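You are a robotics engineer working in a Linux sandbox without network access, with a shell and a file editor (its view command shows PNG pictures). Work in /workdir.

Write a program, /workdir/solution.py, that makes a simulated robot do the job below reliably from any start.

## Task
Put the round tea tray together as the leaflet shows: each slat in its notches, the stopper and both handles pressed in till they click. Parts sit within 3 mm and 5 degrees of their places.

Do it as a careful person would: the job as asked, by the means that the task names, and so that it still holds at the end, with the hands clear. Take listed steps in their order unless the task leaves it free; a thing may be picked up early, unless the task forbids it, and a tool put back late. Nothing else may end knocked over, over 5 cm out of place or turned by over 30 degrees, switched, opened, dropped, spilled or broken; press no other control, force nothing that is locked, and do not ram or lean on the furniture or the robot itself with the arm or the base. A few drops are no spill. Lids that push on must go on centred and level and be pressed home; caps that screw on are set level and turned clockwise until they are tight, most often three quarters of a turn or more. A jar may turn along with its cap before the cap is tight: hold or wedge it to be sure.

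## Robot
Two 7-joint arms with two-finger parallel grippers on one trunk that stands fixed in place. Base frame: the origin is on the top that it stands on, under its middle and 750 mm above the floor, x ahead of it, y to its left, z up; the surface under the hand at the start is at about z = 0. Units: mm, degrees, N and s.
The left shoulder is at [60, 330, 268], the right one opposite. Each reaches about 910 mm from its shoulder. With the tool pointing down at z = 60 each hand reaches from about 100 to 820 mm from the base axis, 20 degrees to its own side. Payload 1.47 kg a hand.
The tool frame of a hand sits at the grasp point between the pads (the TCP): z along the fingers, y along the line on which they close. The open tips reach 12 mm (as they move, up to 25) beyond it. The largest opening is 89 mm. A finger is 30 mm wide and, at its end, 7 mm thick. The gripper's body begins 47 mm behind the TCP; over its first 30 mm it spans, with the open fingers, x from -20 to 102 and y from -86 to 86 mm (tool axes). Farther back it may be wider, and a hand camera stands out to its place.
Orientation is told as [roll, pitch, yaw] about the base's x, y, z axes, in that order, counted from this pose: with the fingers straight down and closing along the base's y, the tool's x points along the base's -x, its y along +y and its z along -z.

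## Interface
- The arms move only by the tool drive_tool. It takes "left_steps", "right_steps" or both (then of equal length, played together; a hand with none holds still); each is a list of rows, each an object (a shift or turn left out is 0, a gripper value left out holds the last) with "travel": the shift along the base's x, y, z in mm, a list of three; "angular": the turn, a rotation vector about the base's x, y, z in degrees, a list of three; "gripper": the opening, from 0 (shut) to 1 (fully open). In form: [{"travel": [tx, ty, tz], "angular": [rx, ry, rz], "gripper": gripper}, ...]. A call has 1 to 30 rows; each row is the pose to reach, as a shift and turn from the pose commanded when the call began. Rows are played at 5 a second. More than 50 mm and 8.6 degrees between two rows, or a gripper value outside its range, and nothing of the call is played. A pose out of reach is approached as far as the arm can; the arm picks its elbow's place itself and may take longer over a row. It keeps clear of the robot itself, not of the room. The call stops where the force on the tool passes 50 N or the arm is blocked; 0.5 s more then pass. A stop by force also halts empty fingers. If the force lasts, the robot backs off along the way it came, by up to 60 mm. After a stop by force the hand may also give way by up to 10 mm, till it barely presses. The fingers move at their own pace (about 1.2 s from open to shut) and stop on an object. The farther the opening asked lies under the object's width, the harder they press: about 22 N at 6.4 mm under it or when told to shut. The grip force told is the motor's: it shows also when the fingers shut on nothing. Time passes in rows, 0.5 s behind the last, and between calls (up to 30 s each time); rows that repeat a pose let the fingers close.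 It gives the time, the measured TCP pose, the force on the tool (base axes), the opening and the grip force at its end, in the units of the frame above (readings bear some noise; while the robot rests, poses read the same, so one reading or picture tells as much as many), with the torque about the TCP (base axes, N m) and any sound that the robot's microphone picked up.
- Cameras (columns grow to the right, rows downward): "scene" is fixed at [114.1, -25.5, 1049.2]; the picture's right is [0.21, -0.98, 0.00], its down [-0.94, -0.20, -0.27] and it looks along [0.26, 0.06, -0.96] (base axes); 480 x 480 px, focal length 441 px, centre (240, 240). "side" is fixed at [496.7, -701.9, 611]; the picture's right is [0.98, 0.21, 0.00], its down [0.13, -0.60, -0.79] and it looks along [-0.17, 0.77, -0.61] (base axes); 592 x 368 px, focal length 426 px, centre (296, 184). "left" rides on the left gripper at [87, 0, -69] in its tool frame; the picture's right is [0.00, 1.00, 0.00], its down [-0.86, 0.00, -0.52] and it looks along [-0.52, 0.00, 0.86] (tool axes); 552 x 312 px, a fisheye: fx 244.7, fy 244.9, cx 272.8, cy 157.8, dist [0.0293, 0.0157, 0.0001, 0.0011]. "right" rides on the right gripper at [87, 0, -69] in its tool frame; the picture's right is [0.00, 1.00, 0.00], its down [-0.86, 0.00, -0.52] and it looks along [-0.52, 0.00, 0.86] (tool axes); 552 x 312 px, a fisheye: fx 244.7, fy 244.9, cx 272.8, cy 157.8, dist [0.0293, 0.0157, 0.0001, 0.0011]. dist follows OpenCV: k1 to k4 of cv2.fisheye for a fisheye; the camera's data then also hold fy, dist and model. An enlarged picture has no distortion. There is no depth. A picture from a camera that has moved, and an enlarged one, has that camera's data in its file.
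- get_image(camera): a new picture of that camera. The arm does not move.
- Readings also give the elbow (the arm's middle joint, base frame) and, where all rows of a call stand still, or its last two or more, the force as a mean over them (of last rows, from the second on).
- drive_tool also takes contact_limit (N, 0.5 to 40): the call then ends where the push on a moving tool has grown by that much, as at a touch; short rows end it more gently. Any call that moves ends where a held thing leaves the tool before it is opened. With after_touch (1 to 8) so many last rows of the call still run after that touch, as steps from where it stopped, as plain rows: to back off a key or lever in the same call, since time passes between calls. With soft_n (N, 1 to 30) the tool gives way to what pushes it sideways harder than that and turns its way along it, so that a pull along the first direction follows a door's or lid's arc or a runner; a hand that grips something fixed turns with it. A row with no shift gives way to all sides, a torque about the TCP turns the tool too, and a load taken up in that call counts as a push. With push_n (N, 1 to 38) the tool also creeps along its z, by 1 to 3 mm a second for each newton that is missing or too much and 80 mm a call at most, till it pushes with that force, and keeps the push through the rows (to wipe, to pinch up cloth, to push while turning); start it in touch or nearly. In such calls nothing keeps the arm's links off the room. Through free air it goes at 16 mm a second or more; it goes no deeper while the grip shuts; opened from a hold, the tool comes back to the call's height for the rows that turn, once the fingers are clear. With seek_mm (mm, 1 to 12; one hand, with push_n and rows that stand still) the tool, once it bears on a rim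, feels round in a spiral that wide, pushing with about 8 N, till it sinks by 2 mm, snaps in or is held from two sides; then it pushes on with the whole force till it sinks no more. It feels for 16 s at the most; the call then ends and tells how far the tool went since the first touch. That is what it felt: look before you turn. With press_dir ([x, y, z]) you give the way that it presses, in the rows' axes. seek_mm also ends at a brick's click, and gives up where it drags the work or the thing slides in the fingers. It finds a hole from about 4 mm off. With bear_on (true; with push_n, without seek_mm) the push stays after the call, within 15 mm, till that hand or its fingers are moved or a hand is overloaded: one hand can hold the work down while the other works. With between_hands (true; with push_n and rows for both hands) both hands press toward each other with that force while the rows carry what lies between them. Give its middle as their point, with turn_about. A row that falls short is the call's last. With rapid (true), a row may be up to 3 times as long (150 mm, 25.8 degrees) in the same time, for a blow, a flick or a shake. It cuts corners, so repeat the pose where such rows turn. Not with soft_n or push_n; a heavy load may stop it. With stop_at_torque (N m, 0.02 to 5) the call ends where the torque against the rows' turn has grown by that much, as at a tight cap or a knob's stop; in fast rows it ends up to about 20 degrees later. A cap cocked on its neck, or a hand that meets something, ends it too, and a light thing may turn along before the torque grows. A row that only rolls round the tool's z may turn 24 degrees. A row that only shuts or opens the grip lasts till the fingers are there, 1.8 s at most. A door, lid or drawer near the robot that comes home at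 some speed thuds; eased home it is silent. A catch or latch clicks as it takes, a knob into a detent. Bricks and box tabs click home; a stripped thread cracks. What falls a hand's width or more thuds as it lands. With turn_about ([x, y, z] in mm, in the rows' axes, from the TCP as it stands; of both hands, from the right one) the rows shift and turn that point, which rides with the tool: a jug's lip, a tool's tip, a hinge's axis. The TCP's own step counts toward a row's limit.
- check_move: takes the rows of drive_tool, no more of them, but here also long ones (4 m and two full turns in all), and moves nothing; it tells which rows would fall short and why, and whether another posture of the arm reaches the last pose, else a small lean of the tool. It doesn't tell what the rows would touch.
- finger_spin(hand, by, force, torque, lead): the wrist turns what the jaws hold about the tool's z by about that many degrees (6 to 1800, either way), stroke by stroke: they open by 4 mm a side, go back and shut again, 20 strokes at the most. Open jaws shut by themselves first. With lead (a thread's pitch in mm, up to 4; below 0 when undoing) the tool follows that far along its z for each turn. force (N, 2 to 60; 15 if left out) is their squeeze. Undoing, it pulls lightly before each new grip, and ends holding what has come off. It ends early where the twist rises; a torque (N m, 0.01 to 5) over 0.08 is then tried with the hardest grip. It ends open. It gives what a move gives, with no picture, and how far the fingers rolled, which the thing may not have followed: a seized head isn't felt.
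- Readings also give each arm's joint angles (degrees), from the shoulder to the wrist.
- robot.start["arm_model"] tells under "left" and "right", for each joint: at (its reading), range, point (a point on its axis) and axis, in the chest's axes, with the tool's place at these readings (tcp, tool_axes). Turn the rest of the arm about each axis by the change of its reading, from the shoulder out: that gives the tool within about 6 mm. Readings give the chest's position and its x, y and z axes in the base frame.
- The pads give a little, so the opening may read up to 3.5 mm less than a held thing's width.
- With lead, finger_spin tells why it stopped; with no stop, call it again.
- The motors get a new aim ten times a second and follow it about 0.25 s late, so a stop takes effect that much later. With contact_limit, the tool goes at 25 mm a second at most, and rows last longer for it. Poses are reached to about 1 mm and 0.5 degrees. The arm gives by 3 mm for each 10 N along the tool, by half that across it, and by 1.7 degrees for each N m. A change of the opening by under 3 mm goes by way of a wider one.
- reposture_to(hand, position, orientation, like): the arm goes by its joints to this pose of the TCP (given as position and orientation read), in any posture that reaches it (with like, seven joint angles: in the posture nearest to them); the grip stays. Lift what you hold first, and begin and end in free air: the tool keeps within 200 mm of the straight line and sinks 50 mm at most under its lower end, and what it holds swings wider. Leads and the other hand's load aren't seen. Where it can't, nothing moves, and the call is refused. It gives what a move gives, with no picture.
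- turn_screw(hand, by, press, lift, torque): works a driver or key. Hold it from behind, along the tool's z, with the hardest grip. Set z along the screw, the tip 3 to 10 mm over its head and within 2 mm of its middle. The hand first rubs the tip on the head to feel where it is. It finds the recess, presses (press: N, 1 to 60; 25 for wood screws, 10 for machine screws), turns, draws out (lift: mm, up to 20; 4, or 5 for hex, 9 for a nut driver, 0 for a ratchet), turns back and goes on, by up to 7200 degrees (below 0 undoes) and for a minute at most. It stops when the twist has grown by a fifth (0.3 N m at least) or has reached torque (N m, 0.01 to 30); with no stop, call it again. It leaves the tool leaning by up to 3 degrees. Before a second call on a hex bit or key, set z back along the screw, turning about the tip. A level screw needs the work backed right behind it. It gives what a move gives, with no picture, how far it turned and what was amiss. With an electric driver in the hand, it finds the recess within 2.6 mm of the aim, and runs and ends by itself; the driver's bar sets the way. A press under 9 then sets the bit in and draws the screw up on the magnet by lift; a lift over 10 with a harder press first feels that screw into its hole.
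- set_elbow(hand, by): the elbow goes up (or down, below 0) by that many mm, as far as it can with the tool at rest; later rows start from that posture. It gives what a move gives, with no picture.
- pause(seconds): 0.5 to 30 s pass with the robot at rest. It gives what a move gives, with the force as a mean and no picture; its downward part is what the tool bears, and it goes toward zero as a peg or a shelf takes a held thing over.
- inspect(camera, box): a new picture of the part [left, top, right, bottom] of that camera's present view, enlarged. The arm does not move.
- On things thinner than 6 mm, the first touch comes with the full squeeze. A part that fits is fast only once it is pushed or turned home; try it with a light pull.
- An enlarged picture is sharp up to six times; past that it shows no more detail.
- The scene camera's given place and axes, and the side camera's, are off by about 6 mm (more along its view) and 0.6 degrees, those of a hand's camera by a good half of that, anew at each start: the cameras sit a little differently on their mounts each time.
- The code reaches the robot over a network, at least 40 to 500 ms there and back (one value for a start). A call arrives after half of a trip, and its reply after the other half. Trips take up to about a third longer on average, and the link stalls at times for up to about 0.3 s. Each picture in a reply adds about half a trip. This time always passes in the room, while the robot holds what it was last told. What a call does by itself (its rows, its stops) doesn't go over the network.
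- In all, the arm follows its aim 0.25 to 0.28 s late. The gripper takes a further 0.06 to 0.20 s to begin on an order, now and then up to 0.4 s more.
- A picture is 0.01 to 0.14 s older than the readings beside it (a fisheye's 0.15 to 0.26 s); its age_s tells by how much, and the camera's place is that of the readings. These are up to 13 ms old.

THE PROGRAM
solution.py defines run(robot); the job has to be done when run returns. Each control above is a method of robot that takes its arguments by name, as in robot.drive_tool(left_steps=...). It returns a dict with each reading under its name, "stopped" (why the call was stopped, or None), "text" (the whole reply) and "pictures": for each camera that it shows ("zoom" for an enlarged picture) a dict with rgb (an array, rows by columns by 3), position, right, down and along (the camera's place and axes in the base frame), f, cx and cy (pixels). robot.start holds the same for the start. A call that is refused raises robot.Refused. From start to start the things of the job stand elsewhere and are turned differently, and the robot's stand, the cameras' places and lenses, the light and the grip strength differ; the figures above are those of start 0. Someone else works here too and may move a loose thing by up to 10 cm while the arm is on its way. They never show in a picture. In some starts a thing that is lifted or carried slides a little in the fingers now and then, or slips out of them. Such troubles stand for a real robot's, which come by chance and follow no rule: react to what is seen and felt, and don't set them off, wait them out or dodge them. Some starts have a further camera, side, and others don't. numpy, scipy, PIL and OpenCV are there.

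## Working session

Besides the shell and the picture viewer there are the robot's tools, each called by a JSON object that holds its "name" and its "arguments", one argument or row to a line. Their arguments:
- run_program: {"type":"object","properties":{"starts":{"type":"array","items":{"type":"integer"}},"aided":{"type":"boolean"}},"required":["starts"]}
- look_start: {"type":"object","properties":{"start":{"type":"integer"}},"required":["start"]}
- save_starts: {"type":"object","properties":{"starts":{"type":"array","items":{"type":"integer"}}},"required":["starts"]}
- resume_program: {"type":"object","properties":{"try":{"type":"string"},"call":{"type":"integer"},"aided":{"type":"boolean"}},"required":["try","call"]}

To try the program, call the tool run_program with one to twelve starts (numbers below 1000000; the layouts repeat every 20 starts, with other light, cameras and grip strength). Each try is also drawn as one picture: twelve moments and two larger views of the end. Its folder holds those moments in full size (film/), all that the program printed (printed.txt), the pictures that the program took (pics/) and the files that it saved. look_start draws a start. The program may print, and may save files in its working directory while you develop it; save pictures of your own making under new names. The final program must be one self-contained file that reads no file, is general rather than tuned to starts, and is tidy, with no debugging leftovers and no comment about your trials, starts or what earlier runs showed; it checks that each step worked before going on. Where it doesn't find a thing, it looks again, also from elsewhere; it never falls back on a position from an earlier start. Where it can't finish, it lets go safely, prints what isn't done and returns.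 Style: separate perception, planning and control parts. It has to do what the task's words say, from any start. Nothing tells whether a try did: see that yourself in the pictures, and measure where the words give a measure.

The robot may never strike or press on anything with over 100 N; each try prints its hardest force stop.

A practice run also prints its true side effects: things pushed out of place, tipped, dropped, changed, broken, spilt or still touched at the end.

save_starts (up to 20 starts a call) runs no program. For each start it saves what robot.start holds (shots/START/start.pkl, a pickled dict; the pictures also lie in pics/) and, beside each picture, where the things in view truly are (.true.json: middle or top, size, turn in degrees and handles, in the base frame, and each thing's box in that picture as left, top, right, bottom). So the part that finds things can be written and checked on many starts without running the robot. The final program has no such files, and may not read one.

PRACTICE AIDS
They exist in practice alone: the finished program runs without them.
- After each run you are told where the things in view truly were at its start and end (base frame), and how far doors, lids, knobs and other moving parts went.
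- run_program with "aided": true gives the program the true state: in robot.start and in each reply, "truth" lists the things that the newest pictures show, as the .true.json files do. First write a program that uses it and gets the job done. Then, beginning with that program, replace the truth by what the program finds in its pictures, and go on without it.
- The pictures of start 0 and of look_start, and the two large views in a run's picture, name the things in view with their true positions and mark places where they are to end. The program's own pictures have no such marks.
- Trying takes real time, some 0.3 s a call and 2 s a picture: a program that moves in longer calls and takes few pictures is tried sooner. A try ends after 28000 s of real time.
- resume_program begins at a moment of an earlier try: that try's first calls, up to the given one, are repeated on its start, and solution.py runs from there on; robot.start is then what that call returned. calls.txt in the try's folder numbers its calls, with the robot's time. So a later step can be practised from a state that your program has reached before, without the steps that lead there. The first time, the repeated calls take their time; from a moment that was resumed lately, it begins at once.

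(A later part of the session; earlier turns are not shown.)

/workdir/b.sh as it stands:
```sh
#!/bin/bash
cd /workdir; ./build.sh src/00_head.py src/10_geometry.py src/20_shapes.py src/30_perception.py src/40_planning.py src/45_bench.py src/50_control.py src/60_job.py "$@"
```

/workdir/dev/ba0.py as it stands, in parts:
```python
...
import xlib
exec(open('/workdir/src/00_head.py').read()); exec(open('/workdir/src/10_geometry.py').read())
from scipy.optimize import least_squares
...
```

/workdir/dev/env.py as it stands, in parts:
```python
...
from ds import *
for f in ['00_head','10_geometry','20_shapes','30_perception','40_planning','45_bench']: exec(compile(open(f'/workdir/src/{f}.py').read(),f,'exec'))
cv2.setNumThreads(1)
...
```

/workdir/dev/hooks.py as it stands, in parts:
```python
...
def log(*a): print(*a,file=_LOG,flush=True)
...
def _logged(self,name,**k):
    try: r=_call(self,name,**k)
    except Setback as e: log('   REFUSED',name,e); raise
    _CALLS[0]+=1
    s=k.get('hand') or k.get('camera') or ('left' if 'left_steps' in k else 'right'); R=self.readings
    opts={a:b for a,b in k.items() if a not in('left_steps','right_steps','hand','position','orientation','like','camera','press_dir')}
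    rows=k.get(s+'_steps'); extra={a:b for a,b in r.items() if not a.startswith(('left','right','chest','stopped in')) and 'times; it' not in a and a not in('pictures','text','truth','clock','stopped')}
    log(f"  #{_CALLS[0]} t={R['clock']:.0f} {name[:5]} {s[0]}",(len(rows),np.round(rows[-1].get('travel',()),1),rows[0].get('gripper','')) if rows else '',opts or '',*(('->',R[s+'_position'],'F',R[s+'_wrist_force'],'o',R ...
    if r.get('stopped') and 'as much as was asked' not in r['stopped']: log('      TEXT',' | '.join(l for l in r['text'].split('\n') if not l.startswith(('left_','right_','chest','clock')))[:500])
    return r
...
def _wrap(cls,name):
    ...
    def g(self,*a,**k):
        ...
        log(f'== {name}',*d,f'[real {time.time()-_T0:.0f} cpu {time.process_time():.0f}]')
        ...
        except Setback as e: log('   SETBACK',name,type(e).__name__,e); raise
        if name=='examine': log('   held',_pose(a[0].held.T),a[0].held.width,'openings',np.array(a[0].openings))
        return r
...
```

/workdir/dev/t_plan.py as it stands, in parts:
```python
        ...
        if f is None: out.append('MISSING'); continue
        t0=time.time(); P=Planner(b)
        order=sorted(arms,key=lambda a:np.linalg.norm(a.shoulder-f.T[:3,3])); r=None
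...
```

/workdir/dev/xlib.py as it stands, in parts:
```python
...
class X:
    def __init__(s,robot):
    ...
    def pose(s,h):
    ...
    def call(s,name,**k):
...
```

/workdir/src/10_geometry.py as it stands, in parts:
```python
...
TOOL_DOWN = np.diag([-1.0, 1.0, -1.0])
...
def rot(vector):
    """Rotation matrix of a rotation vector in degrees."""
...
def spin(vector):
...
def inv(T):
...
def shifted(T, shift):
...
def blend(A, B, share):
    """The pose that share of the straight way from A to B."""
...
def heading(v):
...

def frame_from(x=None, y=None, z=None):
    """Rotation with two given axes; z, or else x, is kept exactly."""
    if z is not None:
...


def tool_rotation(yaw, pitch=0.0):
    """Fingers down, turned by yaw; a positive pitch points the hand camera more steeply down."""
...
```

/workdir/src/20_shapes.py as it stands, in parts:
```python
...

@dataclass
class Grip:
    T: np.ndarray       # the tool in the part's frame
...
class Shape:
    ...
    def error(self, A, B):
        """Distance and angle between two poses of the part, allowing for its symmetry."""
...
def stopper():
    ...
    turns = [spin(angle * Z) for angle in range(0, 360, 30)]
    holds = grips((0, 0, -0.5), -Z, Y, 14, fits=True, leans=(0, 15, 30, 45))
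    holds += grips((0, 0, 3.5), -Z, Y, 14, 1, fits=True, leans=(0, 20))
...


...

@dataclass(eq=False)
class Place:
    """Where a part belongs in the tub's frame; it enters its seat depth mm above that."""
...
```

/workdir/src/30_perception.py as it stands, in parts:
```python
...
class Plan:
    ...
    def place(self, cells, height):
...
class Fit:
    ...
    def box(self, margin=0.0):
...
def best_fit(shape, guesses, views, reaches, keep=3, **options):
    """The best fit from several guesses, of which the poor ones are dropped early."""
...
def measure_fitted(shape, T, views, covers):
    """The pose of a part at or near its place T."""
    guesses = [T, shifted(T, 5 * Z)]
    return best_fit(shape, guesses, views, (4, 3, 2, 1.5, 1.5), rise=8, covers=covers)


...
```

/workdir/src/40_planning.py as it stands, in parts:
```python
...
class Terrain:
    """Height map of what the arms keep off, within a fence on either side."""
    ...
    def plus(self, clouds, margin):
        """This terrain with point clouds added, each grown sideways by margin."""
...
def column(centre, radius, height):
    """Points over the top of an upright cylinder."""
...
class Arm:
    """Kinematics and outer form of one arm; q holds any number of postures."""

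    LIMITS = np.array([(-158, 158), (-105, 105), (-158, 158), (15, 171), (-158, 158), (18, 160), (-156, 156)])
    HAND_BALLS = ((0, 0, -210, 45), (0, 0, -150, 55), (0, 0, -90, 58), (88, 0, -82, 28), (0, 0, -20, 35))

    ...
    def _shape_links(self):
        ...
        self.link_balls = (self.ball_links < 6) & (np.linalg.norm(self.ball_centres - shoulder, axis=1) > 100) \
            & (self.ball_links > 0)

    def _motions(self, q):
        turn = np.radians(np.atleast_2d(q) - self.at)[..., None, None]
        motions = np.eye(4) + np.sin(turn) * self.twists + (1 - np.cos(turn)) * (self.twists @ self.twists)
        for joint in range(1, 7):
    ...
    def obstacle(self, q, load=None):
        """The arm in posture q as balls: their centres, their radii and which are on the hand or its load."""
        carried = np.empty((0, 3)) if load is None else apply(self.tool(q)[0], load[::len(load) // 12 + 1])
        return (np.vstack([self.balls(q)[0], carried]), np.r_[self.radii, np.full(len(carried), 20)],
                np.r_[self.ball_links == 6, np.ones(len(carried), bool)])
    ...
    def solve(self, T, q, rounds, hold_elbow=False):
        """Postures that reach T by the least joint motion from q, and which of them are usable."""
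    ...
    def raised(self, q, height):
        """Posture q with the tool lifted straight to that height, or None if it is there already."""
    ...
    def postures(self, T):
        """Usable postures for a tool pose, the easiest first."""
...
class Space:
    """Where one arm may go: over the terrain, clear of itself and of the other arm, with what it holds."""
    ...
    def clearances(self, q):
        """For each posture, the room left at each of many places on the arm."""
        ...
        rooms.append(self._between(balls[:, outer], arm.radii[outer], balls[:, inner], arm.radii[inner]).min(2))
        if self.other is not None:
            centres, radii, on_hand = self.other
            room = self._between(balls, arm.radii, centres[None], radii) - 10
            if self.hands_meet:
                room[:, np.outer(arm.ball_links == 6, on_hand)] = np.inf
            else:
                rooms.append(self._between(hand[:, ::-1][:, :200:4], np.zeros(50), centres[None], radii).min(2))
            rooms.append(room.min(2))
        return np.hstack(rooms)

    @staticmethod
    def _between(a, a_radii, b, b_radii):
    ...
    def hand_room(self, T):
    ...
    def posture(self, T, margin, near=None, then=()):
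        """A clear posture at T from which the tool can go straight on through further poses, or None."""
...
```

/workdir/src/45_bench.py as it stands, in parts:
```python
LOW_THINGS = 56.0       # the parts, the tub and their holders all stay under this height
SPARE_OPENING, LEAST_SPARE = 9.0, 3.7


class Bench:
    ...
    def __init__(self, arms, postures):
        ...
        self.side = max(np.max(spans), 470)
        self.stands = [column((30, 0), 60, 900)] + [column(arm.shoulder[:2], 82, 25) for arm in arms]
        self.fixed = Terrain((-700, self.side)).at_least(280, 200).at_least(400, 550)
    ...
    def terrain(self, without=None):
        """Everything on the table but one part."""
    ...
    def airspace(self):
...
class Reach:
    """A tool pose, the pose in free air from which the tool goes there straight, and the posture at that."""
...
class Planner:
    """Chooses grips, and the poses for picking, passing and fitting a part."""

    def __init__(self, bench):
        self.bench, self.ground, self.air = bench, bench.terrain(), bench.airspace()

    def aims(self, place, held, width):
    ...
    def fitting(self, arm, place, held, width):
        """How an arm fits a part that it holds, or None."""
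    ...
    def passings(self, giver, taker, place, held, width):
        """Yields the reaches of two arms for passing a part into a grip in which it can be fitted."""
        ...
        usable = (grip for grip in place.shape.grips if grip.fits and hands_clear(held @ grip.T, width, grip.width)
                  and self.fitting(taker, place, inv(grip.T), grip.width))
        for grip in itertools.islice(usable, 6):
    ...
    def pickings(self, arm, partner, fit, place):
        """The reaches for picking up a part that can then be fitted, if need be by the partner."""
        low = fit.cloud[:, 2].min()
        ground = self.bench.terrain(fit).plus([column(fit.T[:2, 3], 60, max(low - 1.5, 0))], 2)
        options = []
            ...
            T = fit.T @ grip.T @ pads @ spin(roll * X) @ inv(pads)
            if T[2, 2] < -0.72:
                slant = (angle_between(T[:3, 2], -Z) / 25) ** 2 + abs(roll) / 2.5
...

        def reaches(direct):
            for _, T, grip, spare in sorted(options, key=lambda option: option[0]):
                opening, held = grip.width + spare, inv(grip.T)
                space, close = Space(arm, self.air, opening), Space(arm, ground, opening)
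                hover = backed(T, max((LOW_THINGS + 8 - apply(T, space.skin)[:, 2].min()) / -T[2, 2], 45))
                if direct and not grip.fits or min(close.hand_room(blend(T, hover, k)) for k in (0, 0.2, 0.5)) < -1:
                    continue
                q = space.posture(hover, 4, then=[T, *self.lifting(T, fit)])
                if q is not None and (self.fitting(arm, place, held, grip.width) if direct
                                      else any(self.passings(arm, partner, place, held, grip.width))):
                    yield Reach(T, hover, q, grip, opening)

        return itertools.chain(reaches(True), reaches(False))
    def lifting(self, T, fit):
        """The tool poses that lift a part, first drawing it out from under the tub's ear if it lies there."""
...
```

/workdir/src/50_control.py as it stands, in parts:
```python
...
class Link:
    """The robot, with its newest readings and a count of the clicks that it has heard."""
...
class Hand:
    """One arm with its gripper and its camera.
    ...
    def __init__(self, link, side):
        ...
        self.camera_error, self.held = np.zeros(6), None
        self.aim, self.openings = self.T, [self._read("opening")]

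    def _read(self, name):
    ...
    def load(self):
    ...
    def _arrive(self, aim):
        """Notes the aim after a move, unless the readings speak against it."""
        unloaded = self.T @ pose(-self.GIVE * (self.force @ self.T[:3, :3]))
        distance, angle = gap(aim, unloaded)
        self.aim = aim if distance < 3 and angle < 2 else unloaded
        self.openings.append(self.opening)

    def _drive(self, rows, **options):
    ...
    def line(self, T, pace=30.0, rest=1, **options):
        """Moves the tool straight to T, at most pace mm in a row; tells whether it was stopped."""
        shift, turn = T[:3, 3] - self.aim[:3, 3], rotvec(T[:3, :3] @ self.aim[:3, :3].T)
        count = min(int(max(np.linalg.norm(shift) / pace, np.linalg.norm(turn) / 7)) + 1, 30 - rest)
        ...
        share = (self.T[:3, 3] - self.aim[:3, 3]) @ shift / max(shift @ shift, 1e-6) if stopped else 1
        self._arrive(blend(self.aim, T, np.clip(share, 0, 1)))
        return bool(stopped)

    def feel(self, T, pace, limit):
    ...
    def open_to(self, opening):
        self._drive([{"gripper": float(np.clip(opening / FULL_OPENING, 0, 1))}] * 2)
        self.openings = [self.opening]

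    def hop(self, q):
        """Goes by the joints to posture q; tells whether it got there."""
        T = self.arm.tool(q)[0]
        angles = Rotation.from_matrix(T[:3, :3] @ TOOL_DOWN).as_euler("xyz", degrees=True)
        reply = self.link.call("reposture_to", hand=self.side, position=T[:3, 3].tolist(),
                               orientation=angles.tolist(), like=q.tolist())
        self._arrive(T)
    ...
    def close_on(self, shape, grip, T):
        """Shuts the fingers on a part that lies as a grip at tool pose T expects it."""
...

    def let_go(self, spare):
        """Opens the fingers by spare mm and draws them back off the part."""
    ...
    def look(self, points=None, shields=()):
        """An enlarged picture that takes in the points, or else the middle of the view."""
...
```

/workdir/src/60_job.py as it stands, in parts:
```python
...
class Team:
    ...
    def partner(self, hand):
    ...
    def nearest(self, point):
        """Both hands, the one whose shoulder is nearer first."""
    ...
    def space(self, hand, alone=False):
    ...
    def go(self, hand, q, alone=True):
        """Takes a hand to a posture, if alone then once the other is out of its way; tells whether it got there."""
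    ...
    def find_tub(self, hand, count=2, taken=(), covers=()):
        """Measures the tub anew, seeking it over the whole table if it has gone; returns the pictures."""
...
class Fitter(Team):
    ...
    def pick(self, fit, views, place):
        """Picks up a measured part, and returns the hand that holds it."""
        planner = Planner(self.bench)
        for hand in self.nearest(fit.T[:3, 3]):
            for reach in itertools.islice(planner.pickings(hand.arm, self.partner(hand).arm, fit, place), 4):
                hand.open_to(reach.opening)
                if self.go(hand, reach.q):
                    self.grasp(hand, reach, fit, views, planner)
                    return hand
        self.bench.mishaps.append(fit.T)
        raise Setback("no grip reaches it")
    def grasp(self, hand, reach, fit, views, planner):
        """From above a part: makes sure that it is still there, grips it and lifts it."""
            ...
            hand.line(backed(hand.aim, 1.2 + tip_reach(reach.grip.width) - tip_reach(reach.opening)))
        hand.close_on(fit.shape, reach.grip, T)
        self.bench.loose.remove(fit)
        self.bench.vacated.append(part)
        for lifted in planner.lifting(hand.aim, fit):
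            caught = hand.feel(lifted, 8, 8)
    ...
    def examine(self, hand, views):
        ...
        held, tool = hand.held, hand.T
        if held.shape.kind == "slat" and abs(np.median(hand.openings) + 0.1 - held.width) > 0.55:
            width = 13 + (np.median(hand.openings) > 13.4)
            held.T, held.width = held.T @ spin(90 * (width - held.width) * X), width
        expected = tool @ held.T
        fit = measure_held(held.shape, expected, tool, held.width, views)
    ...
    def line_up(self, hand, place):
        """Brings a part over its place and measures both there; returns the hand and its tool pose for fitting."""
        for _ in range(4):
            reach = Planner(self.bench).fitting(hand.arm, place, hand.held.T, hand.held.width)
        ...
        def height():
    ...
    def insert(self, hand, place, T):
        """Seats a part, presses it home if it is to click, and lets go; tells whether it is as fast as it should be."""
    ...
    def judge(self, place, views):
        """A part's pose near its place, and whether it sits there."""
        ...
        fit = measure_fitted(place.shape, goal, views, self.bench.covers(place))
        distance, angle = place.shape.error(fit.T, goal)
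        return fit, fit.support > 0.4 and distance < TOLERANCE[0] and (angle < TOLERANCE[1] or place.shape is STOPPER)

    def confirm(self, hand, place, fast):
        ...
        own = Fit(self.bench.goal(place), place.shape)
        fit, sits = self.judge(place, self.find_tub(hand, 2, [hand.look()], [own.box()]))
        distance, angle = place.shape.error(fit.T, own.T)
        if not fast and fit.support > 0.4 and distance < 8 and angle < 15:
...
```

```bash
cd /workdir && grep -n "== fill\|SETBACK\|REFUSED" runs/011_start10[35]/log.txt runs/011_start11[02]/log.txt | cut -c1-150 | sed 's/runs.011_start//; s/.log.txt//; s/\[real.*//' | grep -v "SETBACK pick\|SETBACK line_up" | head -120
```

```text
103:83:== fill stopper[ 0.  0. 15.]  
103:95:   REFUSED reposture_to reposture_to was refused: it found no way there; nothing moved
103:97:   REFUSED reposture_to reposture_to was refused: it found no way there; nothing moved
103:99:   REFUSED reposture_to reposture_to was refused: it found no way there; nothing moved
103:101:   REFUSED reposture_to reposture_to was refused: it found no way there; nothing moved
103:115:   REFUSED reposture_to reposture_to was refused: it found no way there; nothing moved
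103:117:   REFUSED reposture_to reposture_to was refused: it found no way there; nothing moved
103:119:   REFUSED reposture_to reposture_to was refused: it found no way there; nothing moved
103:121:   REFUSED reposture_to reposture_to was refused: it found no way there; nothing moved
103:135:   REFUSED reposture_to reposture_to was refused: it found no way there; nothing moved
103:137:   REFUSED reposture_to reposture_to was refused: it found no way there; nothing moved
103:139:   REFUSED reposture_to reposture_to was refused: it found no way there; nothing moved
103:141:   REFUSED reposture_to reposture_to was refused: it found no way there; nothing moved
103:155:   REFUSED reposture_to reposture_to was refused: it found no way there; nothing moved
103:157:   REFUSED reposture_to reposture_to was refused: it found no way there; nothing moved
103:159:   REFUSED reposture_to reposture_to was refused: it found no way there; nothing moved
103:161:   REFUSED reposture_to reposture_to was refused: it found no way there; nothing moved
103:175:   REFUSED reposture_to reposture_to was refused: it found no way there; nothing moved
103:177:   REFUSED reposture_to reposture_to was refused: it found no way there; nothing moved
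103:179:   REFUSED reposture_to reposture_to was refused: it found no way there; nothing moved
103:181:   REFUSED reposture_to reposture_to was refused: it found no way there; nothing moved
105:82:== fill stopper[ 0.  0. 15.]  
105:143:== fill bearer[ 0.  26.3 22. ]  
105:184:== fill bearer[  0.  -26.3  22. ]  
105:224:== fill longest dark slat[ 0.  0. 35.]  
105:332:   SETBACK grasp Dropped it slipped out of the fingers
105:375:   SETBACK grasp Setback it has moved
105:435:== fill long pale slat[23.  0. 35.]  
105:475:== fill long pale slat[-23.   0.  35.]  
105:516:== fill short dark slat[46.  0. 35.]  
105:556:== fill short dark slat[-46.   0.  35.]  
105:597:== fill short pale slat[69.  0. 35.]  
105:645:   SETBACK confirm Setback it does not sit in its place
110:82:== fill stopper[ 0.  0. 15.]  
110:94:   REFUSED reposture_to reposture_to was refused: it found no way there; nothing moved
110:96:   REFUSED reposture_to reposture_to was refused: it found no way there; nothing moved
110:106:   SETBACK grasp Setback the fingers did not close on it as they should
110:164:== fill bearer[ 0.  26.3 22. ]  
110:204:== fill bearer[  0.  -26.3  22. ]  
110:252:== fill longest dark slat[ 0.  0. 35.]  
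110:289:   REFUSED reposture_to reposture_to was refused: it found no way there; nothing moved
110:294:== fill long pale slat[23.  0. 35.]  
110:339:   REFUSED reposture_to reposture_to was refused: it found no way there; nothing moved
110:344:== fill long pale slat[-23.   0.  35.]  
110:384:== fill short dark slat[46.  0. 35.]  
110:420:   REFUSED reposture_to reposture_to was refused: it found no way there; nothing moved
110:425:   SETBACK confirm Setback it does not sit in its place
112:83:== fill stopper[ 0.  0. 15.]  
112:95:   REFUSED reposture_to reposture_to was refused: it found no way there; nothing moved
112:97:   REFUSED reposture_to reposture_to was refused: it found no way there; nothing moved
112:99:   REFUSED reposture_to reposture_to was refused: it found no way there; nothing moved
112:101:   REFUSED reposture_to reposture_to was refused: it found no way there; nothing moved
112:115:   REFUSED reposture_to reposture_to was refused: it found no way there; nothing moved
112:117:   REFUSED reposture_to reposture_to was refused: it found no way there; nothing moved
112:119:   REFUSED reposture_to reposture_to was refused: it found no way there; nothing moved
112:121:   REFUSED reposture_to reposture_to was refused: it found no way there; nothing moved
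112:135:   REFUSED reposture_to reposture_to was refused: it found no way there; nothing moved
112:137:   REFUSED reposture_to reposture_to was refused: it found no way there; nothing moved
112:139:   REFUSED reposture_to reposture_to was refused: it found no way there; nothing moved
112:141:   REFUSED reposture_to reposture_to was refused: it found no way there; nothing moved
112:155:   REFUSED reposture_to reposture_to was refused: it found no way there; nothing moved
112:157:   REFUSED reposture_to reposture_to was refused: it found no way there; nothing moved
112:159:   REFUSED reposture_to reposture_to was refused: it found no way there; nothing moved
112:161:   REFUSED reposture_to reposture_to was refused: it found no way there; nothing moved
112:175:   REFUSED reposture_to reposture_to was refused: it found no way there; nothing moved
112:177:   REFUSED reposture_to reposture_to was refused: it found no way there; nothing moved
112:179:   REFUSED reposture_to reposture_to was refused: it found no way there; nothing moved
112:181:   REFUSED reposture_to reposture_to was refused: it found no way there; nothing moved
```

```bash
cd /workdir && cat > dev/x_reach.py <<'EOF'
import re
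def run(robot):
    link=Link(robot); L=Hand(link,'left'); Rt=Hand(link,'right')
    def txt(r): return ' | '.join(l for l in r['text'].split('\n') if not l.startswith(('left_','right_','chest','clock')))
    def to(h,T):
        for q in h.arm.postures(T):
            try: h.hop(q); return True
            except Blocked as e: print('refused',q.round())
        return False
    for h in (L,Rt):
        q=h.arm.raised(h.q,335)
        if q is not None: h.hop(q)
    to(L,pose((310,330,338),tool_rotation(180))); to(Rt,pose((310,-330,338),tool_rotation(180)))
    Arm.LIMITS[3,1]=181
    def probe(h,o,tag,shifts):
        t=txt(link.call('check_move',**{h.side+'_steps':[{'travel':list(map(float,s))} for s in shifts]}))
        m=re.search(r'\(row (\d+): ([^;]*); short by ([0-9.]+)',t)
        if not m: print(tag,'all fine',t[:80]); return
        k=int(m[1])-1; q=h.q
        for s in shifts[:k+1]:
            T=shifted(h.aim,s); q=h.arm.solve(T,q,30)[0][0]
        sp=Space(h.arm,Terrain((-900,900)),h.opening,other=o.arm.obstacle(o.q)); c=sp.clearances(q)[0]; n=len(h.arm.radii)
        no=(h.arm.ball_links>=5).sum()
        print(tag,'row',k+1,m[2],m[3],'T',T[:3,3].round(),'q',q.round(),'self',c[-n-50-no:-n-50].round(),'other',c[-n:].min().round(),c[-n:].argmin())
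    for lean in (0,15,30):
      for yaw in (200,90,20,-90):
        T=pose((330,-330,110),rot(lean*Y)@tool_rotation(yaw))
        T=pose((330,-330,110),rot(-lean*Y)@tool_rotation(yaw)) if T[0,2]>0.01 else T
        if to(Rt,T): probe(Rt,L,f'own lean {lean} yaw {yaw}',[(0,0,-40),(-40,0,-75)]+[(-60-6*k,0,-75) for k in range(28)])
    for wait in ((310,-330,338),(330,-420,398),(210,-550,358)):
      to(Rt,pose(wait,tool_rotation(180)))
      for (x,lean,yaw) in ((200,0,130),(200,20,130),(160,0,130),(160,20,60),(260,0,130)):
        T=pose((x,-100,110),rot(-lean*X)@tool_rotation(yaw))
        if to(L,pose((310,100,250),tool_rotation(180))) and to(L,T): probe(L,Rt,f'far wait {wait} x {x} lean {lean} yaw {yaw}',[(0,0,-40),(0,-40,-75)]+[(0,-60-8*k,-75) for k in range(28)])
      to(L,pose((310,330,338),tool_rotation(180)))
EOF
./b.sh dev/x_reach.py; python - <<'EOF'
import pickle,numpy as np
S=pickle.load(open('/workdir/shots/10/start.pkl','rb'))
print(S['arm_model']['right']['point'],S['arm_model']['right']['at'])
EOF
```

```text
1998 solution.py
[[60.0, -330.0, 0.0], [60.0, -330.0, 0.0], [44.0, -337.9, 292.5], [89.1, -311.3, 295.7], [386.8, -136.2, 232.2], [386.8, -136.2, 232.2], [452.4, -97.7, 135.2]] [26.28, -3.49, 4.24, 116.64, 0.28, 66.85, -149.58]
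```

{"name": "run_program", "arguments": {
  "starts": [10]
}}

```text
start 10: the program ran to its end; ended at 100 s after 64 calls; force stops 0; side effects: none; picture: runs/013_start10/film.png
truly, at the start (base frame, mm): longest dark slat middle [296.0, 226.0, 20.0], turned 0.0 degrees; long pale slat middle [296.0, 168.0, 20.0], turned 0.0 degrees; long pale slat middle [296.0, 284.0, 20.0], turned 0.0 degrees; short dark slat middle [296.0, 197.0, 20.0], turned 0.0 degrees; short dark slat middle [327.0, 380.0, 17.0], turned 0.0 degrees; short pale slat middle [469.0, 317.0, 13.0], turned -143.0 degrees; short pale slat middle [546.0, 228.0, 7.0], turned 73.0 degrees; notched bearer middle [304.0, -165.0, 20.0], turned 4.0 degrees; notched bearer middle [306.0, -201.0, 20.0], turned 4.0 degrees; brass handle middle [320.0, -258.0, 30.0], turned 79.0 degrees; brass handle middle [518.0, -293.0, 22.0], turned 113.0 degrees; red drain stopper middle [197.0, -306.0, 11.0], turned -95.0 degrees; kettle lid middle [506.0, -172.0, 207.0], turned to 80.0 degrees (shut 0.0, open 80.0); kettle lid button middle [502.0, -195.0, 148.0], slid to -0.0 (shut 0.0, open 3.0); electric kettle middle [511.0, -140.0, 74.0], turned -99.0 degrees; stoneware cup middle [468.0, -13.0, 35.0], turned 111.0 degrees
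truly, at the end (base frame, mm): longest dark slat middle [296.0, 226.0, 20.0], turned 0.0 degrees; long pale slat middle [296.0, 168.0, 20.0], turned 0.0 degrees; long pale slat middle [296.0, 284.0, 20.0], turned 0.0 degrees; short dark slat middle [296.0, 197.0, 20.0], turned 0.0 degrees; short dark slat middle [327.0, 380.0, 17.0], turned 0.0 degrees; short pale slat middle [469.0, 317.0, 13.0], turned -143.0 degrees; short pale slat middle [546.0, 228.0, 7.0], turned 73.0 degrees; notched bearer middle [304.0, -165.0, 20.0], turned 4.0 degrees; notched bearer middle [306.0, -201.0, 20.0], turned 4.0 degrees; brass handle middle [320.0, -258.0, 30.0], turned 79.0 degrees; brass handle middle [518.0, -293.0, 22.0], turned 113.0 degrees; red drain stopper middle [197.0, -306.0, 11.0], turned -95.0 degrees; mobile phone middle [305.0, 399.0, 5.0], turned -106.0 degrees; slat board middle [341.0, 227.0, 7.0], turned -90.0 degrees; earbud case lid middle [432.0, 446.0, 20.0], turned to -0.0 degrees (shut 0.0, open 100.0); earbud case middle [432.0, 446.0, 7.0], turned -66.0 degrees
truly, parts that move: kettle lid turns from 0 (shut) to 80 (open) degrees: 80 at the start, 80 to 80 on the way, 80 at the end; kettle lid button slides from 0 (shut) to 3 (open) mm: -0 at the start, -0 to -0 on the way, -0 at the end; kettle switch turns from 0 (shut) to 14 (open) degrees: 0 at the start, 0 to 0 on the way, 0 at the end; earbud case lid turns from 0 (shut) to 100 (open) degrees: -0 at the start, -0 to -0 on the way, -0 at the end
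eet the robot's body 4.0 T [ 162. -330.   35.] q [ -4. -22.   4. 176.   2.  56. -21.] self [ 43.  47.  51.  56.  59.  96.  56.  23. 123.  12.] other 476.0 17
own lean 30 yaw 90 row 16 the arm would meet the robot's body 5.0 T [ 192. -330.   35.] q [ -5. -15.   6. 170.   2.  55.  88.] self [ 73.  77.  81.  86.  89. 126.  86.  53. 101.  42.] other 484.0 17
own lean 30 yaw -90 row 16 the arm would meet the robot's body 5.0 T [ 192. -330.   35.] q [ -2. -15.   2. 170.   1.  55. -91.] self [ 73.  77.  81.  86.  89. 126.  86.  53. 101.  42.] other 489.0 17
far wait (310, -330, 338) x 200 lean 0 yaw 130 row 15 the arm would meet the robot's body 8.0 T [ 200. -256.   35.] q [71. 39.  7. 95. -6. 46. 30.] self [289. 318. 348. 377. 407. 380. 404. 438. 534. 502.] other 25.0 38
far wait (310, -330, 338) x 160 lean 0 yaw 130 row 10 the arm would meet the robot's body 5.0 T [ 160. -216.   35.] q [ 73.  32.   7. 108.  -6.  41.  33.] self [288. 317. 346. 375. 403. 379. 400. 429. 529. 454.] other 18.0 38
far wait (310, -330, 338) x 260 lean 0 yaw 130 row 30 the arm is stretched 9.0 T [ 260. -376.   35.] q [74. 77.  0. 26. -0. 77. 24.] self [253. 276. 300. 324. 350. 341. 347. 367. 474. 424.] other 15.0 30
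far wait (330, -420, 398) x 200 lean 0 yaw 130 row 15 the arm would meet the robot's body 5.0 T [ 200. -256.   35.] q [71. 39.  6. 95. -5. 46. 30.] self [289. 318. 348. 377. 407. 380. 404. 438. 535. 502.] other 25.0 38
far wait (330, -420, 398) x 160 lean 0 yaw 130 row 8 the arm would meet the other arm 5.0 T [ 160. -200.   35.] q [ 72.  29.   7. 112.  -6.  39.  33.] self [285. 313. 342. 370. 398. 377. 395. 415. 523. 438.] other 30.0 38
far wait (330, -420, 398) x 260 lean 0 yaw 130 row 30 the arm is stretched 9.0 T [ 260. -376.   35.] q [74. 78.  0. 23. -0. 78. 24.] self [251. 273. 297. 321. 346. 338. 343. 362. 470. 419.] other 53.0 30
far wait (210, -550, 358) x 200 lean 0 yaw 130 row 11 the arm would meet the other arm 3.0 T [ 200. -224.   35.] q [ 70.  34.   7. 104.  -6.  43.  30.] self [290. 319. 348. 377. 407. 380. 404. 434. 535. 470.] other 42.0 38
far wait (210, -550, 358) x 160 lean 0 yaw 130 row 6 the arm would meet the other arm 6.0 T [ 160. -184.   35.] q [ 71.  27.   8. 116.  -6.  38.  33.] self [280. 308. 336. 364. 392. 372. 389. 400. 508. 423.] other 43.0 38
far wait (210, -550, 358) x 260 lean 0 yaw 130 row 30 the arm is stretched 9.0 T [ 260. -376.   35.] q [74. 72.  0. 34. -0. 73. 24.] self [260. 284. 309. 334. 361. 349. 358. 380. 486. 439.] other 53.0 30
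```

```bash
cd /workdir && cat runs/013_start10/printed.txt | cut -c1-250 | head -14; python - <<'EOF'
import sys; sys.path.insert(0,'dev')
from env import *
S=pickle.load(open('/workdir/shots/10/start.pkl','rb')); a=Arm('left',S)
for k,(l,c,r) in enumerate(zip(a.ball_links,a.ball_centres,a.radii)): print(k,l,r,end='; ')
EOF
```

```text
own lean 0 yaw 200 row 10 joint 4 at its end (1 is at the shoulder) 6.0 T [ 228. -330.   35.] q [   0.  -47.   -0. -171.   -0.   37.  -20.] self [-25.  -6.  13.  32.  51.  59.  48.  44. 159.  68.] other 473.0 17
own lean 0 yaw 90 row 10 joint 4 at its end (1 is at the shoulder) 6.0 T [ 228. -330.   35.] q [  -0.  -47.    1. -171.    1.   37.   90.] self [-25.  -6.  13.  32.  51.  59.  48.  44.  96.  68.] other 471.0 17
own lean 0 yaw 20 row 5 joint 4, 7 at its end (1 is at the shoulder) 7.0 T [ 258. -330.   35.] q [-33. -41.  54. 180.  54.  41. 127.] self [23. 36. 50. 65. 81. 89. 78. 74. 25. 98.] other 352.0 17
own lean 0 yaw -90 row 10 joint 4 at its end (1 is at the shoulder) 6.0 T [ 228. -330.   35.] q [   0.  -47.   -1. -171.   -1.   37.  -89.] self [-25.  -6.  13.  32.  51.  59.  48.  44.  96.  68.] other 474.0 17
own lean 15 yaw 200 row 21 the arm would meet the robot's body 7.0 T [ 162. -330.   35.] q [  -0.  -52.    0. -171.    0.   58.  -20.] self [-22. -13.   0.  11.  24.  47.  21.   2. 113.   7.] other 473.0 17
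own lean 15 yaw 90 row 15 the arm would meet the robot's body 4.0 T [ 198. -330.   35.] q [  -1.  -34.    1. -178.    1.   48.   90.] self [13. 23. 36. 47. 59. 83. 56. 38. 88. 43.] other 473.0 17
own lean 15 yaw 20 row 14 the arm would meet the robot's body 6.0 T [ 204. -330.   35.] q [-16. -33.  23. 180.  18.  48. 149.] self [21. 30. 43. 54. 65. 89. 62. 44. -2. 49.] other 424.0 17
own lean 15 yaw -90 row 15 the arm would meet the robot's body 4.0 T [ 198. -330.   35.] q [   0.  -34.   -1. -178.   -0.   48.  -90.] self [13. 23. 36. 47. 59. 83. 56. 38. 88. 43.] other 476.0 17
own lean 30 yaw 200 row 21 the arm would meet the robot's body 4.0 T [ 162. -330.   35.] q [ -4. -22.   4. 176.   2.  56. -21.] self [ 43.  47.  51.  56.  59.  96.  56.  23. 123.  12.] other 476.0 17
own lean 30 yaw 90 row 16 the arm would meet the robot's body 5.0 T [ 192. -330.   35.] q [ -5. -15.   6. 170.   2.  55.  88.] self [ 73.  77.  81.  86.  89. 126.  86.  53. 101.  42.] other 484.0 17
own lean 30 yaw -90 row 16 the arm would meet the robot's body 5.0 T [ 192. -330.   35.] q [ -2. -15.   2. 170.   1.  55. -91.] self [ 73.  77.  81.  86.  89. 126.  86.  53. 101.  42.] other 489.0 17
far wait (310, -330, 338) x 200 lean 0 yaw 130 row 15 the arm would meet the robot's body 8.0 T [ 200. -256.   35.] q [71. 39.  7. 95. -6. 46. 30.] self [289. 318. 348. 377. 407. 380. 404. 438. 534. 502.] other 25.0 38
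far wait (310, -330, 338) x 160 lean 0 yaw 130 row 10 the arm would meet the robot's body 5.0 T [ 160. -216.   35.] q [ 73.  32.   7. 108.  -6.  41.  33.] self [288. 317. 346. 375. 403. 379. 400. 429. 529. 454.] other 18.0 38
far wait (310, -330, 338) x 260 lean 0 yaw 130 row 30 the arm is stretched 9.0 T [ 260. -376.   35.] q [74. 77.  0. 26. -0. 77. 24.] self [253. 276. 300. 324. 350. 341. 347. 367. 474. 424.] other 15.0 30
0 0 66.0; 1 0 66.0; 2 0 66.0; 3 0 66.0; 4 0 66.0; 5 0 66.0; 6 1 62.0; 7 1 62.0; 8 1 62.0; 9 1 62.0; 10 1 62.0; 11 1 62.0; 12 1 62.0; 13 1 62.0; 14 1 62.0; 15 2 58.0; 16 2 58.0; 17 2 58.0; 18 3 58.0; 19 3 58.0; 20 3 58.0; 21 3 58.0; 22 3 58.0; 23 4 52.0; 24 4 52.0; 25 4 52.0; 26 4 52.0; 27 4 52.0; 28 4 52.0; 29 4 52.0; 30 4 52.0; 31 5 52.0; 32 5 52.0; 33 5 52.0; 34 5 52.0; 35 5 52.0; 36 6 45.0; 37 6 55.0; 38 6 58.0; 39 6 28.0; 40 6 35.0; 
```

```bash
cd /workdir && cp -r src old/src_011 && python - <<'EOF'
import re
def sub(fn,a,b,n=1):
    s=open(fn).read(); assert s.count(a)>=1,(fn,a); assert n==0 or s.count(a)==n,(fn,a,s.count(a)); open(fn,'w').write(s.replace(a,b))
G,S,P,L,B,C,J=['src/'+x+'.py' for x in('10_geometry','20_shapes','30_perception','40_planning','45_bench','50_control','60_job')]
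sub(G,'''def frame_from(''','''def roll_pitch_yaw(R):
    yaw = heading(R[:, 0])
    R = rot(-yaw * Z) @ R
    return [float(angle) for angle in (heading((R[1, 1], -R[1, 2])), heading((R[0, 0], -R[2, 0])), yaw)]


def frame_from(''')
sub(S,"fits=True, leans=(0, 15, 30, 45))","fits=True, leans=(0, 15, 22, 30, 37, 44))")
sub(P,'''    guesses = [T, shifted(T, 5 * Z)]
    return best_fit(shape, guesses, views, (4, 3, 2, 1.5, 1.5), rise=8, covers=covers)''',
'''    freedom = (20, 20, 8, 0.02 if shape.long else 10, 10, 15)
    return best_fit(shape, [T, shifted(T, 5 * Z)], views, (4, 3, 2, 1.5, 1.5), freedom=freedom, axes=T[:3, :3], covers=covers)''')
# arm
sub(L,"(15, 171)","(15, 177)")
sub(L,'''            & (self.ball_links > 0)
''','''            & (self.ball_links > 0)
        self.berths = self.radii + 32 * (self.ball_links <= 1)
        base = self.ball_links == 0
        self.opposite = self.ball_centres[base] * (1, -1, 1), self.berths[base], np.zeros(base.sum(), bool)
''')
sub(L,"np.r_[self.radii, np.full(len(carried), 20)]","np.r_[self.berths, np.full(len(carried), 20)]")
sub(L,'''        if self.other is not None:
            centres, radii, on_hand = self.other
            room = self._between(balls, arm.radii, centres[None], radii) - 10
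            if self.hands_meet:
                room[:, np.outer(arm.ball_links == 6, on_hand)] = np.inf
            else:
                rooms.append(self._between(hand[:, ::-1][:, :200:4], np.zeros(50), centres[None], radii).min(2))
            rooms.append(room.min(2))
        return np.hstack(rooms)
''','''        centres, radii, on_hand = self.other or arm.opposite
        room = self._between(balls, arm.radii, centres[None], radii) - 10
        if self.hands_meet:
            room[:, np.outer(arm.ball_links == 6, on_hand)] = np.inf
        else:
            rooms.append(self._between(hand[:, ::-1][:, :200:4], np.zeros(50), centres[None], radii).min(2))
        return np.hstack(rooms + [room.min(2)])
''')
sub(B,"[column(arm.shoulder[:2], 82, 25) for arm in arms]","[column(arm.shoulder[:2], *size) for arm in arms for size in BASE_SIZES]")
sub(B,"SPARE_OPENING, LEAST_SPARE = 9.0, 3.7\n","SPARE_OPENING, LEAST_SPARE = 9.0, 3.7\nBASE_SIZES = (86, 32), (74, 190)        # radius and height of the foot and the column of an arm\n")
sub(B,'''    def __init__(self, bench):
        self.bench, self.ground, self.air = bench, bench.terrain(), bench.airspace()
''','''    def __init__(self, bench, without=None):
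        self.bench, self.ground, self.air = bench, bench.terrain(without), bench.airspace()
        self.fits_in = lru_cache(None)(lambda arm, place, grip: bool(self.fitting(arm, place, inv(grip.T), grip.width)))
''')
sub(B,"self.fitting(taker, place, inv(grip.T), grip.width))","self.fits_in(taker, place, grip))")
sub(B,"ground = self.bench.terrain(fit).plus(","ground = self.ground.plus(")
sub(B,"if T[2, 2] < -0.72:","if T[2, 2] < -0.69:")
sub(B,'''        def reaches(direct):
            for _, T, grip, spare in sorted(options, key=lambda option: option[0]):
                opening, held = grip.width + spare, inv(grip.T)
''','''        def reaches(direct):
            useless = []
            for _, T, grip, spare in sorted(options, key=lambda option: option[0]):
                if direct and not grip.fits or grip in useless or len(useless) > (40 if direct else 12):
                    continue
                opening, held = grip.width + spare, inv(grip.T)
''')
sub(B,'''                if direct and not grip.fits or min(close.hand_room(blend(T, hover, k)) for k in (0, 0.2, 0.5)) < -1:
                    continue
                q = space.posture(hover, 4, then=[T, *self.lifting(T, fit)])
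                if q is not None and (self.fitting(arm, place, held, grip.width) if direct
                                      else any(self.passings(arm, partner, place, held, grip.width))):
                    yield Reach(T, hover, q, grip, opening)
''','''                clear = all(close.hand_room(blend(T, hover, share)) > -1 for share in (0, 0.2, 0.5))
                q = space.posture(hover, 4, then=[T, *self.lifting(T, fit)]) if clear else None
                if q is None:
                    continue
                if self.fits_in(arm, place, grip) if direct else any(self.passings(arm, partner, place, held, grip.width)):
                    yield Reach(T, hover, q, grip, opening)
                else:
                    useless.append(grip)
''')
sub(S,"@dataclass\nclass Grip:","@dataclass(eq=False)\nclass Grip:")
# control
sub(C,"        self.aim, self.openings = self.T, [self._read(\"opening\")]\n","        self.aim = self.T\n")
sub(C,'''        """Notes the aim after a move, unless the readings speak against it."""''','''        """Notes the aim after a move and tells that it was reached, unless the readings speak against it."""''')
sub(C,'''        self.aim = aim if distance < 3 and angle < 2 else unloaded
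        self.openings.append(self.opening)
''','''        self.aim = aim if distance < 3 and angle < 2 else unloaded
        return distance < 4 and angle < 3
''')
sub(C,'''tells whether it was stopped."""
        shift''','''tells whether it was stopped short."""
        shift''')
sub(C,'''        self._arrive(blend(self.aim, T, np.clip(share, 0, 1)))
        return bool(stopped)
''','''        arrived = self._arrive(blend(self.aim, T, np.clip(share, 0, 1)))
        return bool(stopped) or not arrived
''')
sub(C,"        self.openings = [self.opening]\n","")
sub(C,'''        angles = Rotation.from_matrix(T[:3, :3] @ TOOL_DOWN).as_euler("xyz", degrees=True)
''','')
sub(C,"orientation=angles.tolist()","orientation=roll_pitch_yaw(T[:3, :3] @ TOOL_DOWN)")
sub(C,'''    def let_go(self''','''    def gauge_slat(self):
        """Tells whether a slat is held across its width or its height. The pictures give the first odds,
        and the fingers close anew till their readings, which are noisy, have settled the matter."""
        held, (_, narrow, wide) = self.held, np.rint(self.held.shape.size)
        odds = 3 if held.width == wide else -3
        for _ in range(6):
            odds += 14 * (self.opening - (narrow + wide) / 2)
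            if abs(odds) > 6:
                break
            self.open_to(self.opening + LEAST_SPARE)
            self.open_to(0)
        width = wide if odds > 0 else narrow
        held.T, held.width = held.T @ spin(90 * (width != held.width) * X), width

    def let_go(self''')
# job
sub(J,'''        planner = Planner(self.bench)
        for hand in self.nearest(fit.T[:3, 3]):
            for reach in itertools.islice(planner.pickings(hand.arm, self.partner(hand).arm, fit, place), 4):
                hand.open_to(reach.opening)
                if self.go(hand, reach.q):
                    self.grasp(hand, reach, fit, views, planner)
                    return hand
''','''        planner = Planner(self.bench, without=fit)
        for hand in self.nearest(fit.T[:3, 3]):
            for _ in range(4):
                reach = next(planner.pickings(hand.arm, self.partner(hand).arm, fit, place), None)
                if reach is None:
                    break
                hand.open_to(reach.opening)
                if self.go(hand, reach.q):
                    self.grasp(hand, reach, fit, views, planner)
                    return hand
                self.bench.mishaps.append(reach.T)
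''')
sub(J,'''        hand.close_on(fit.shape, reach.grip, T)
''','''        hand.close_on(fit.shape, reach.grip, T)
        if fit.shape.kind == "slat":
            hand.gauge_slat()
''')
sub(J,'''        if held.shape.kind == "slat" and abs(np.median(hand.openings) + 0.1 - held.width) > 0.55:
            width = 13 + (np.median(hand.openings) > 13.4)
            held.T, held.width = held.T @ spin(90 * (width - held.width) * X), width
''','')
sub(J,'''its tool pose for fitting."""
        for _ in range(4):''','''its tool pose for fitting."""
        for _ in range(6):''')
sub(J,'''        distance, angle = place.shape.error(fit.T, goal)
        return fit, fit.support''','''        distance, angle = place.shape.error(shifted(fit.T, 0.3 * (goal - fit.T)[2, 3] * Z), goal)
        return fit, fit.support''')
sub(J,'''        fit, sits = self.judge(place, self.find_tub(hand, 2, [hand.look()], [own.box()]))
''','''        views = self.find_tub(hand, 2, [hand.look()], [own.box()])
        fit, sits = self.judge(place, views)
        if not sits:
            fit, sits = self.judge(place, self.find_tub(hand, 4, views, [own.box()]))
''')
sub('dev/hooks.py',",'openings',np.array(a[0].openings)","")
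sub('dev/hooks.py',"log('   REFUSED',name,e)","log('   REFUSED',name,e,k.get('hand'),np.round(k.get('position',0)),np.round(k.get('like',0)),self.readings['left_joint angles'],self.readings['right_joint angles'])")
sub('dev/t_plan.py',"P=Planner(b)","P=Planner(b,f)")
EOF
grep -n "Space(None" src/*.py; (python dev/t_plan.py 3 10 12 5 0 1 8 11 14 15 > /tmp/p1.txt 2>&1 &) ; python dev/t_plan.py 2 4 6 7 9 13 16 17 18 19 > /tmp/p2.txt 2>&1; sleep 20; cat /tmp/p1.txt /tmp/p2.txt
```

```text
src/45_bench.py:129:        close = Space(None, self.ground, width + 2)
3 fence 530 3.4 0.0 0.0 0.0 0.6 0.0 0.0 0.0 0.0 0.0 0.0 0.0 7s
10 fence 530 2.2 0.0 0.0 0.0 0.0 0.0 0.0 0.0 0.0 0.0 0.0 0.0 5s
12 left 0.73 [-0.12  0.36] 12 right 0.74 [-0.12 -0.13] 
12 fence 584 2.2 0.0 0.0>0.0@186 0.0 0.0 0.0 0.0 0.0 1.1 0.0 1.0>0.3@147 2.2 8s
5 left 0.74 [0.01 0.1 ] 5 right 0.83 [-0.05 -0.38] 
5 fence 577 0.0>1.0@220 0.0 0.6 0.0 0.0 0.6 0.0 0.6 0.0 0.0 0.2>0.3@150 2.2 7s
0 left 0.85 [ 0.04 -0.09] 0 right 0.8 [0.22 0.21] 
0 fence 529 0.0 0.0 0.0 0.0 0.0 0.6 0.0 0.0 0.6 0.6>0.0@147 0.0 2.2 9s
1 left 0.81 [0.11 0.18] 1 right 0.8 [ 0.12 -0.11] 
1 fence 529 NONE(stopper [ 167. -209.    8.]) 0.6 0.0 0.0 0.0 0.0 0.0 0.0 0.0 0.0 2.2 0.0 5s
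8 left 0.74 [-0.04  0.11] 8 right 0.79 [-0.18 -0.1 ] 
8 fence 529 0.0>1.0@220 0.0 0.0 0.0 0.0 0.0 0.0 0.0 0.0 0.0 0.0 0.0>0.3@147 8s
11 left 0.81 [-0.19  0.08] 11 right 0.74 [0.12 0.41] 
11 fence 530 0.0>1.0@133 0.0 0.0 0.0 0.0 0.6 0.0 0.0 0.0 0.0 0.6 0.0 7s
14 left 0.82 [-0.23  0.26] 14 right 0.81 [ 0.15 -0.12] 
14 fence 581 1.2 0.0 0.0 0.0 0.0 0.6 0.0 0.6 0.0 0.0 1.0>0.3@152 0.0 9s
15 left 0.8 [-0.57 -0.4 ] 15 right 0.8 [-0.45 -0.38] 
15 fence 480 0.0 0.0 0.0 0.0 0.0 0.6 0.0 0.0 0.0 0.0 0.0 NONE(handle [ 183. -275.    9.]) 5s
2 left 0.73 [ 0.15 -0.38] 2 right 0.84 [-0.04 -0.38] 
2 fence 532 0.6 0.0 0.0 0.0 0.0 0.0 0.0 0.0 0.6>0.0@147 0.0 0.2>0.3@148 1.0>0.3@147 10s
4 left 0.81 [-0.22 -0.07] 4 right 0.79 [-0.38  0.25] 
4 fence 531 0.0 0.0 0.0 0.6 0.0 0.6>0.0@187 0.0 0.6 0.0 0.0 2.2 0.0 8s
6 left 0.85 [0.11 0.13] 6 right 0.81 [-0.07 -0.24] 
6 fence 572 0.0 0.0>0.0@146 0.6 0.0 0.0 0.0 0.6 0.0 0.0 0.0 0.0 5.6 5s
7 left 0.84 [0.07 0.11] 7 right 0.75 [-0.09  0.02] 
7 fence 565 0.0 0.0 0.0 0.0 0.0 3.5>0.0@165 0.6>0.0@187 0.0 0.6 0.0 0.2>0.3@150 0.0 8s
9 left 0.73 [-0.02  0.01] 9 right 0.76 [-0.17  0.25] 
9 fence 483 0.0 2.2 0.0 0.0 0.0 0.6 0.0 0.0 0.0 0.0 0.0 0.0 6s
13 left 0.76 [ 0.25 -0.18] 13 right 0.79 [ 0.1  -0.29] 
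13 fence 484 0.0 2.2 0.0>0.0@146 0.6 0.6>0.0@147 0.0 0.0 0.6 0.0 0.6>0.0@187 0.0 0.0 10s
16 left 0.79 [-0.07 -0.2 ] 16 right 0.76 [-0.15 -0.34] 
16 fence 530 0.0 0.0 0.0 0.6>0.0@147 0.6 2.2 0.6 0.0 0.0 0.0 0.0 0.0>0.3@147 9s
17 left 0.78 [ 0.24 -0.04] 17 right 0.76 [-0.01 -0.47] 
17 fence 482 0.6 0.0 0.6 0.0 0.0 0.6>0.0@187[5s] 0.6>0.0@147 0.0 0.0 0.0 0.2>0.3@150 0.6 12s
18 left 0.85 [ 0.11 -0.31] 18 right 0.78 [-0.35 -0.37] 
18 fence 484 0.0 0.6 0.0 0.0 0.0 0.0 0.0 0.6 1.1 0.0 0.0 7.2 7s
19 left 0.83 [-0.34  0.03] 19 right 0.79 [-0.32  0.13] 
19 fence 532 0.6 0.0 2.0 0.0 0.0 0.0 0.0 2.2 0.0 0.0 0.2>0.3@150 0.6 8s
```

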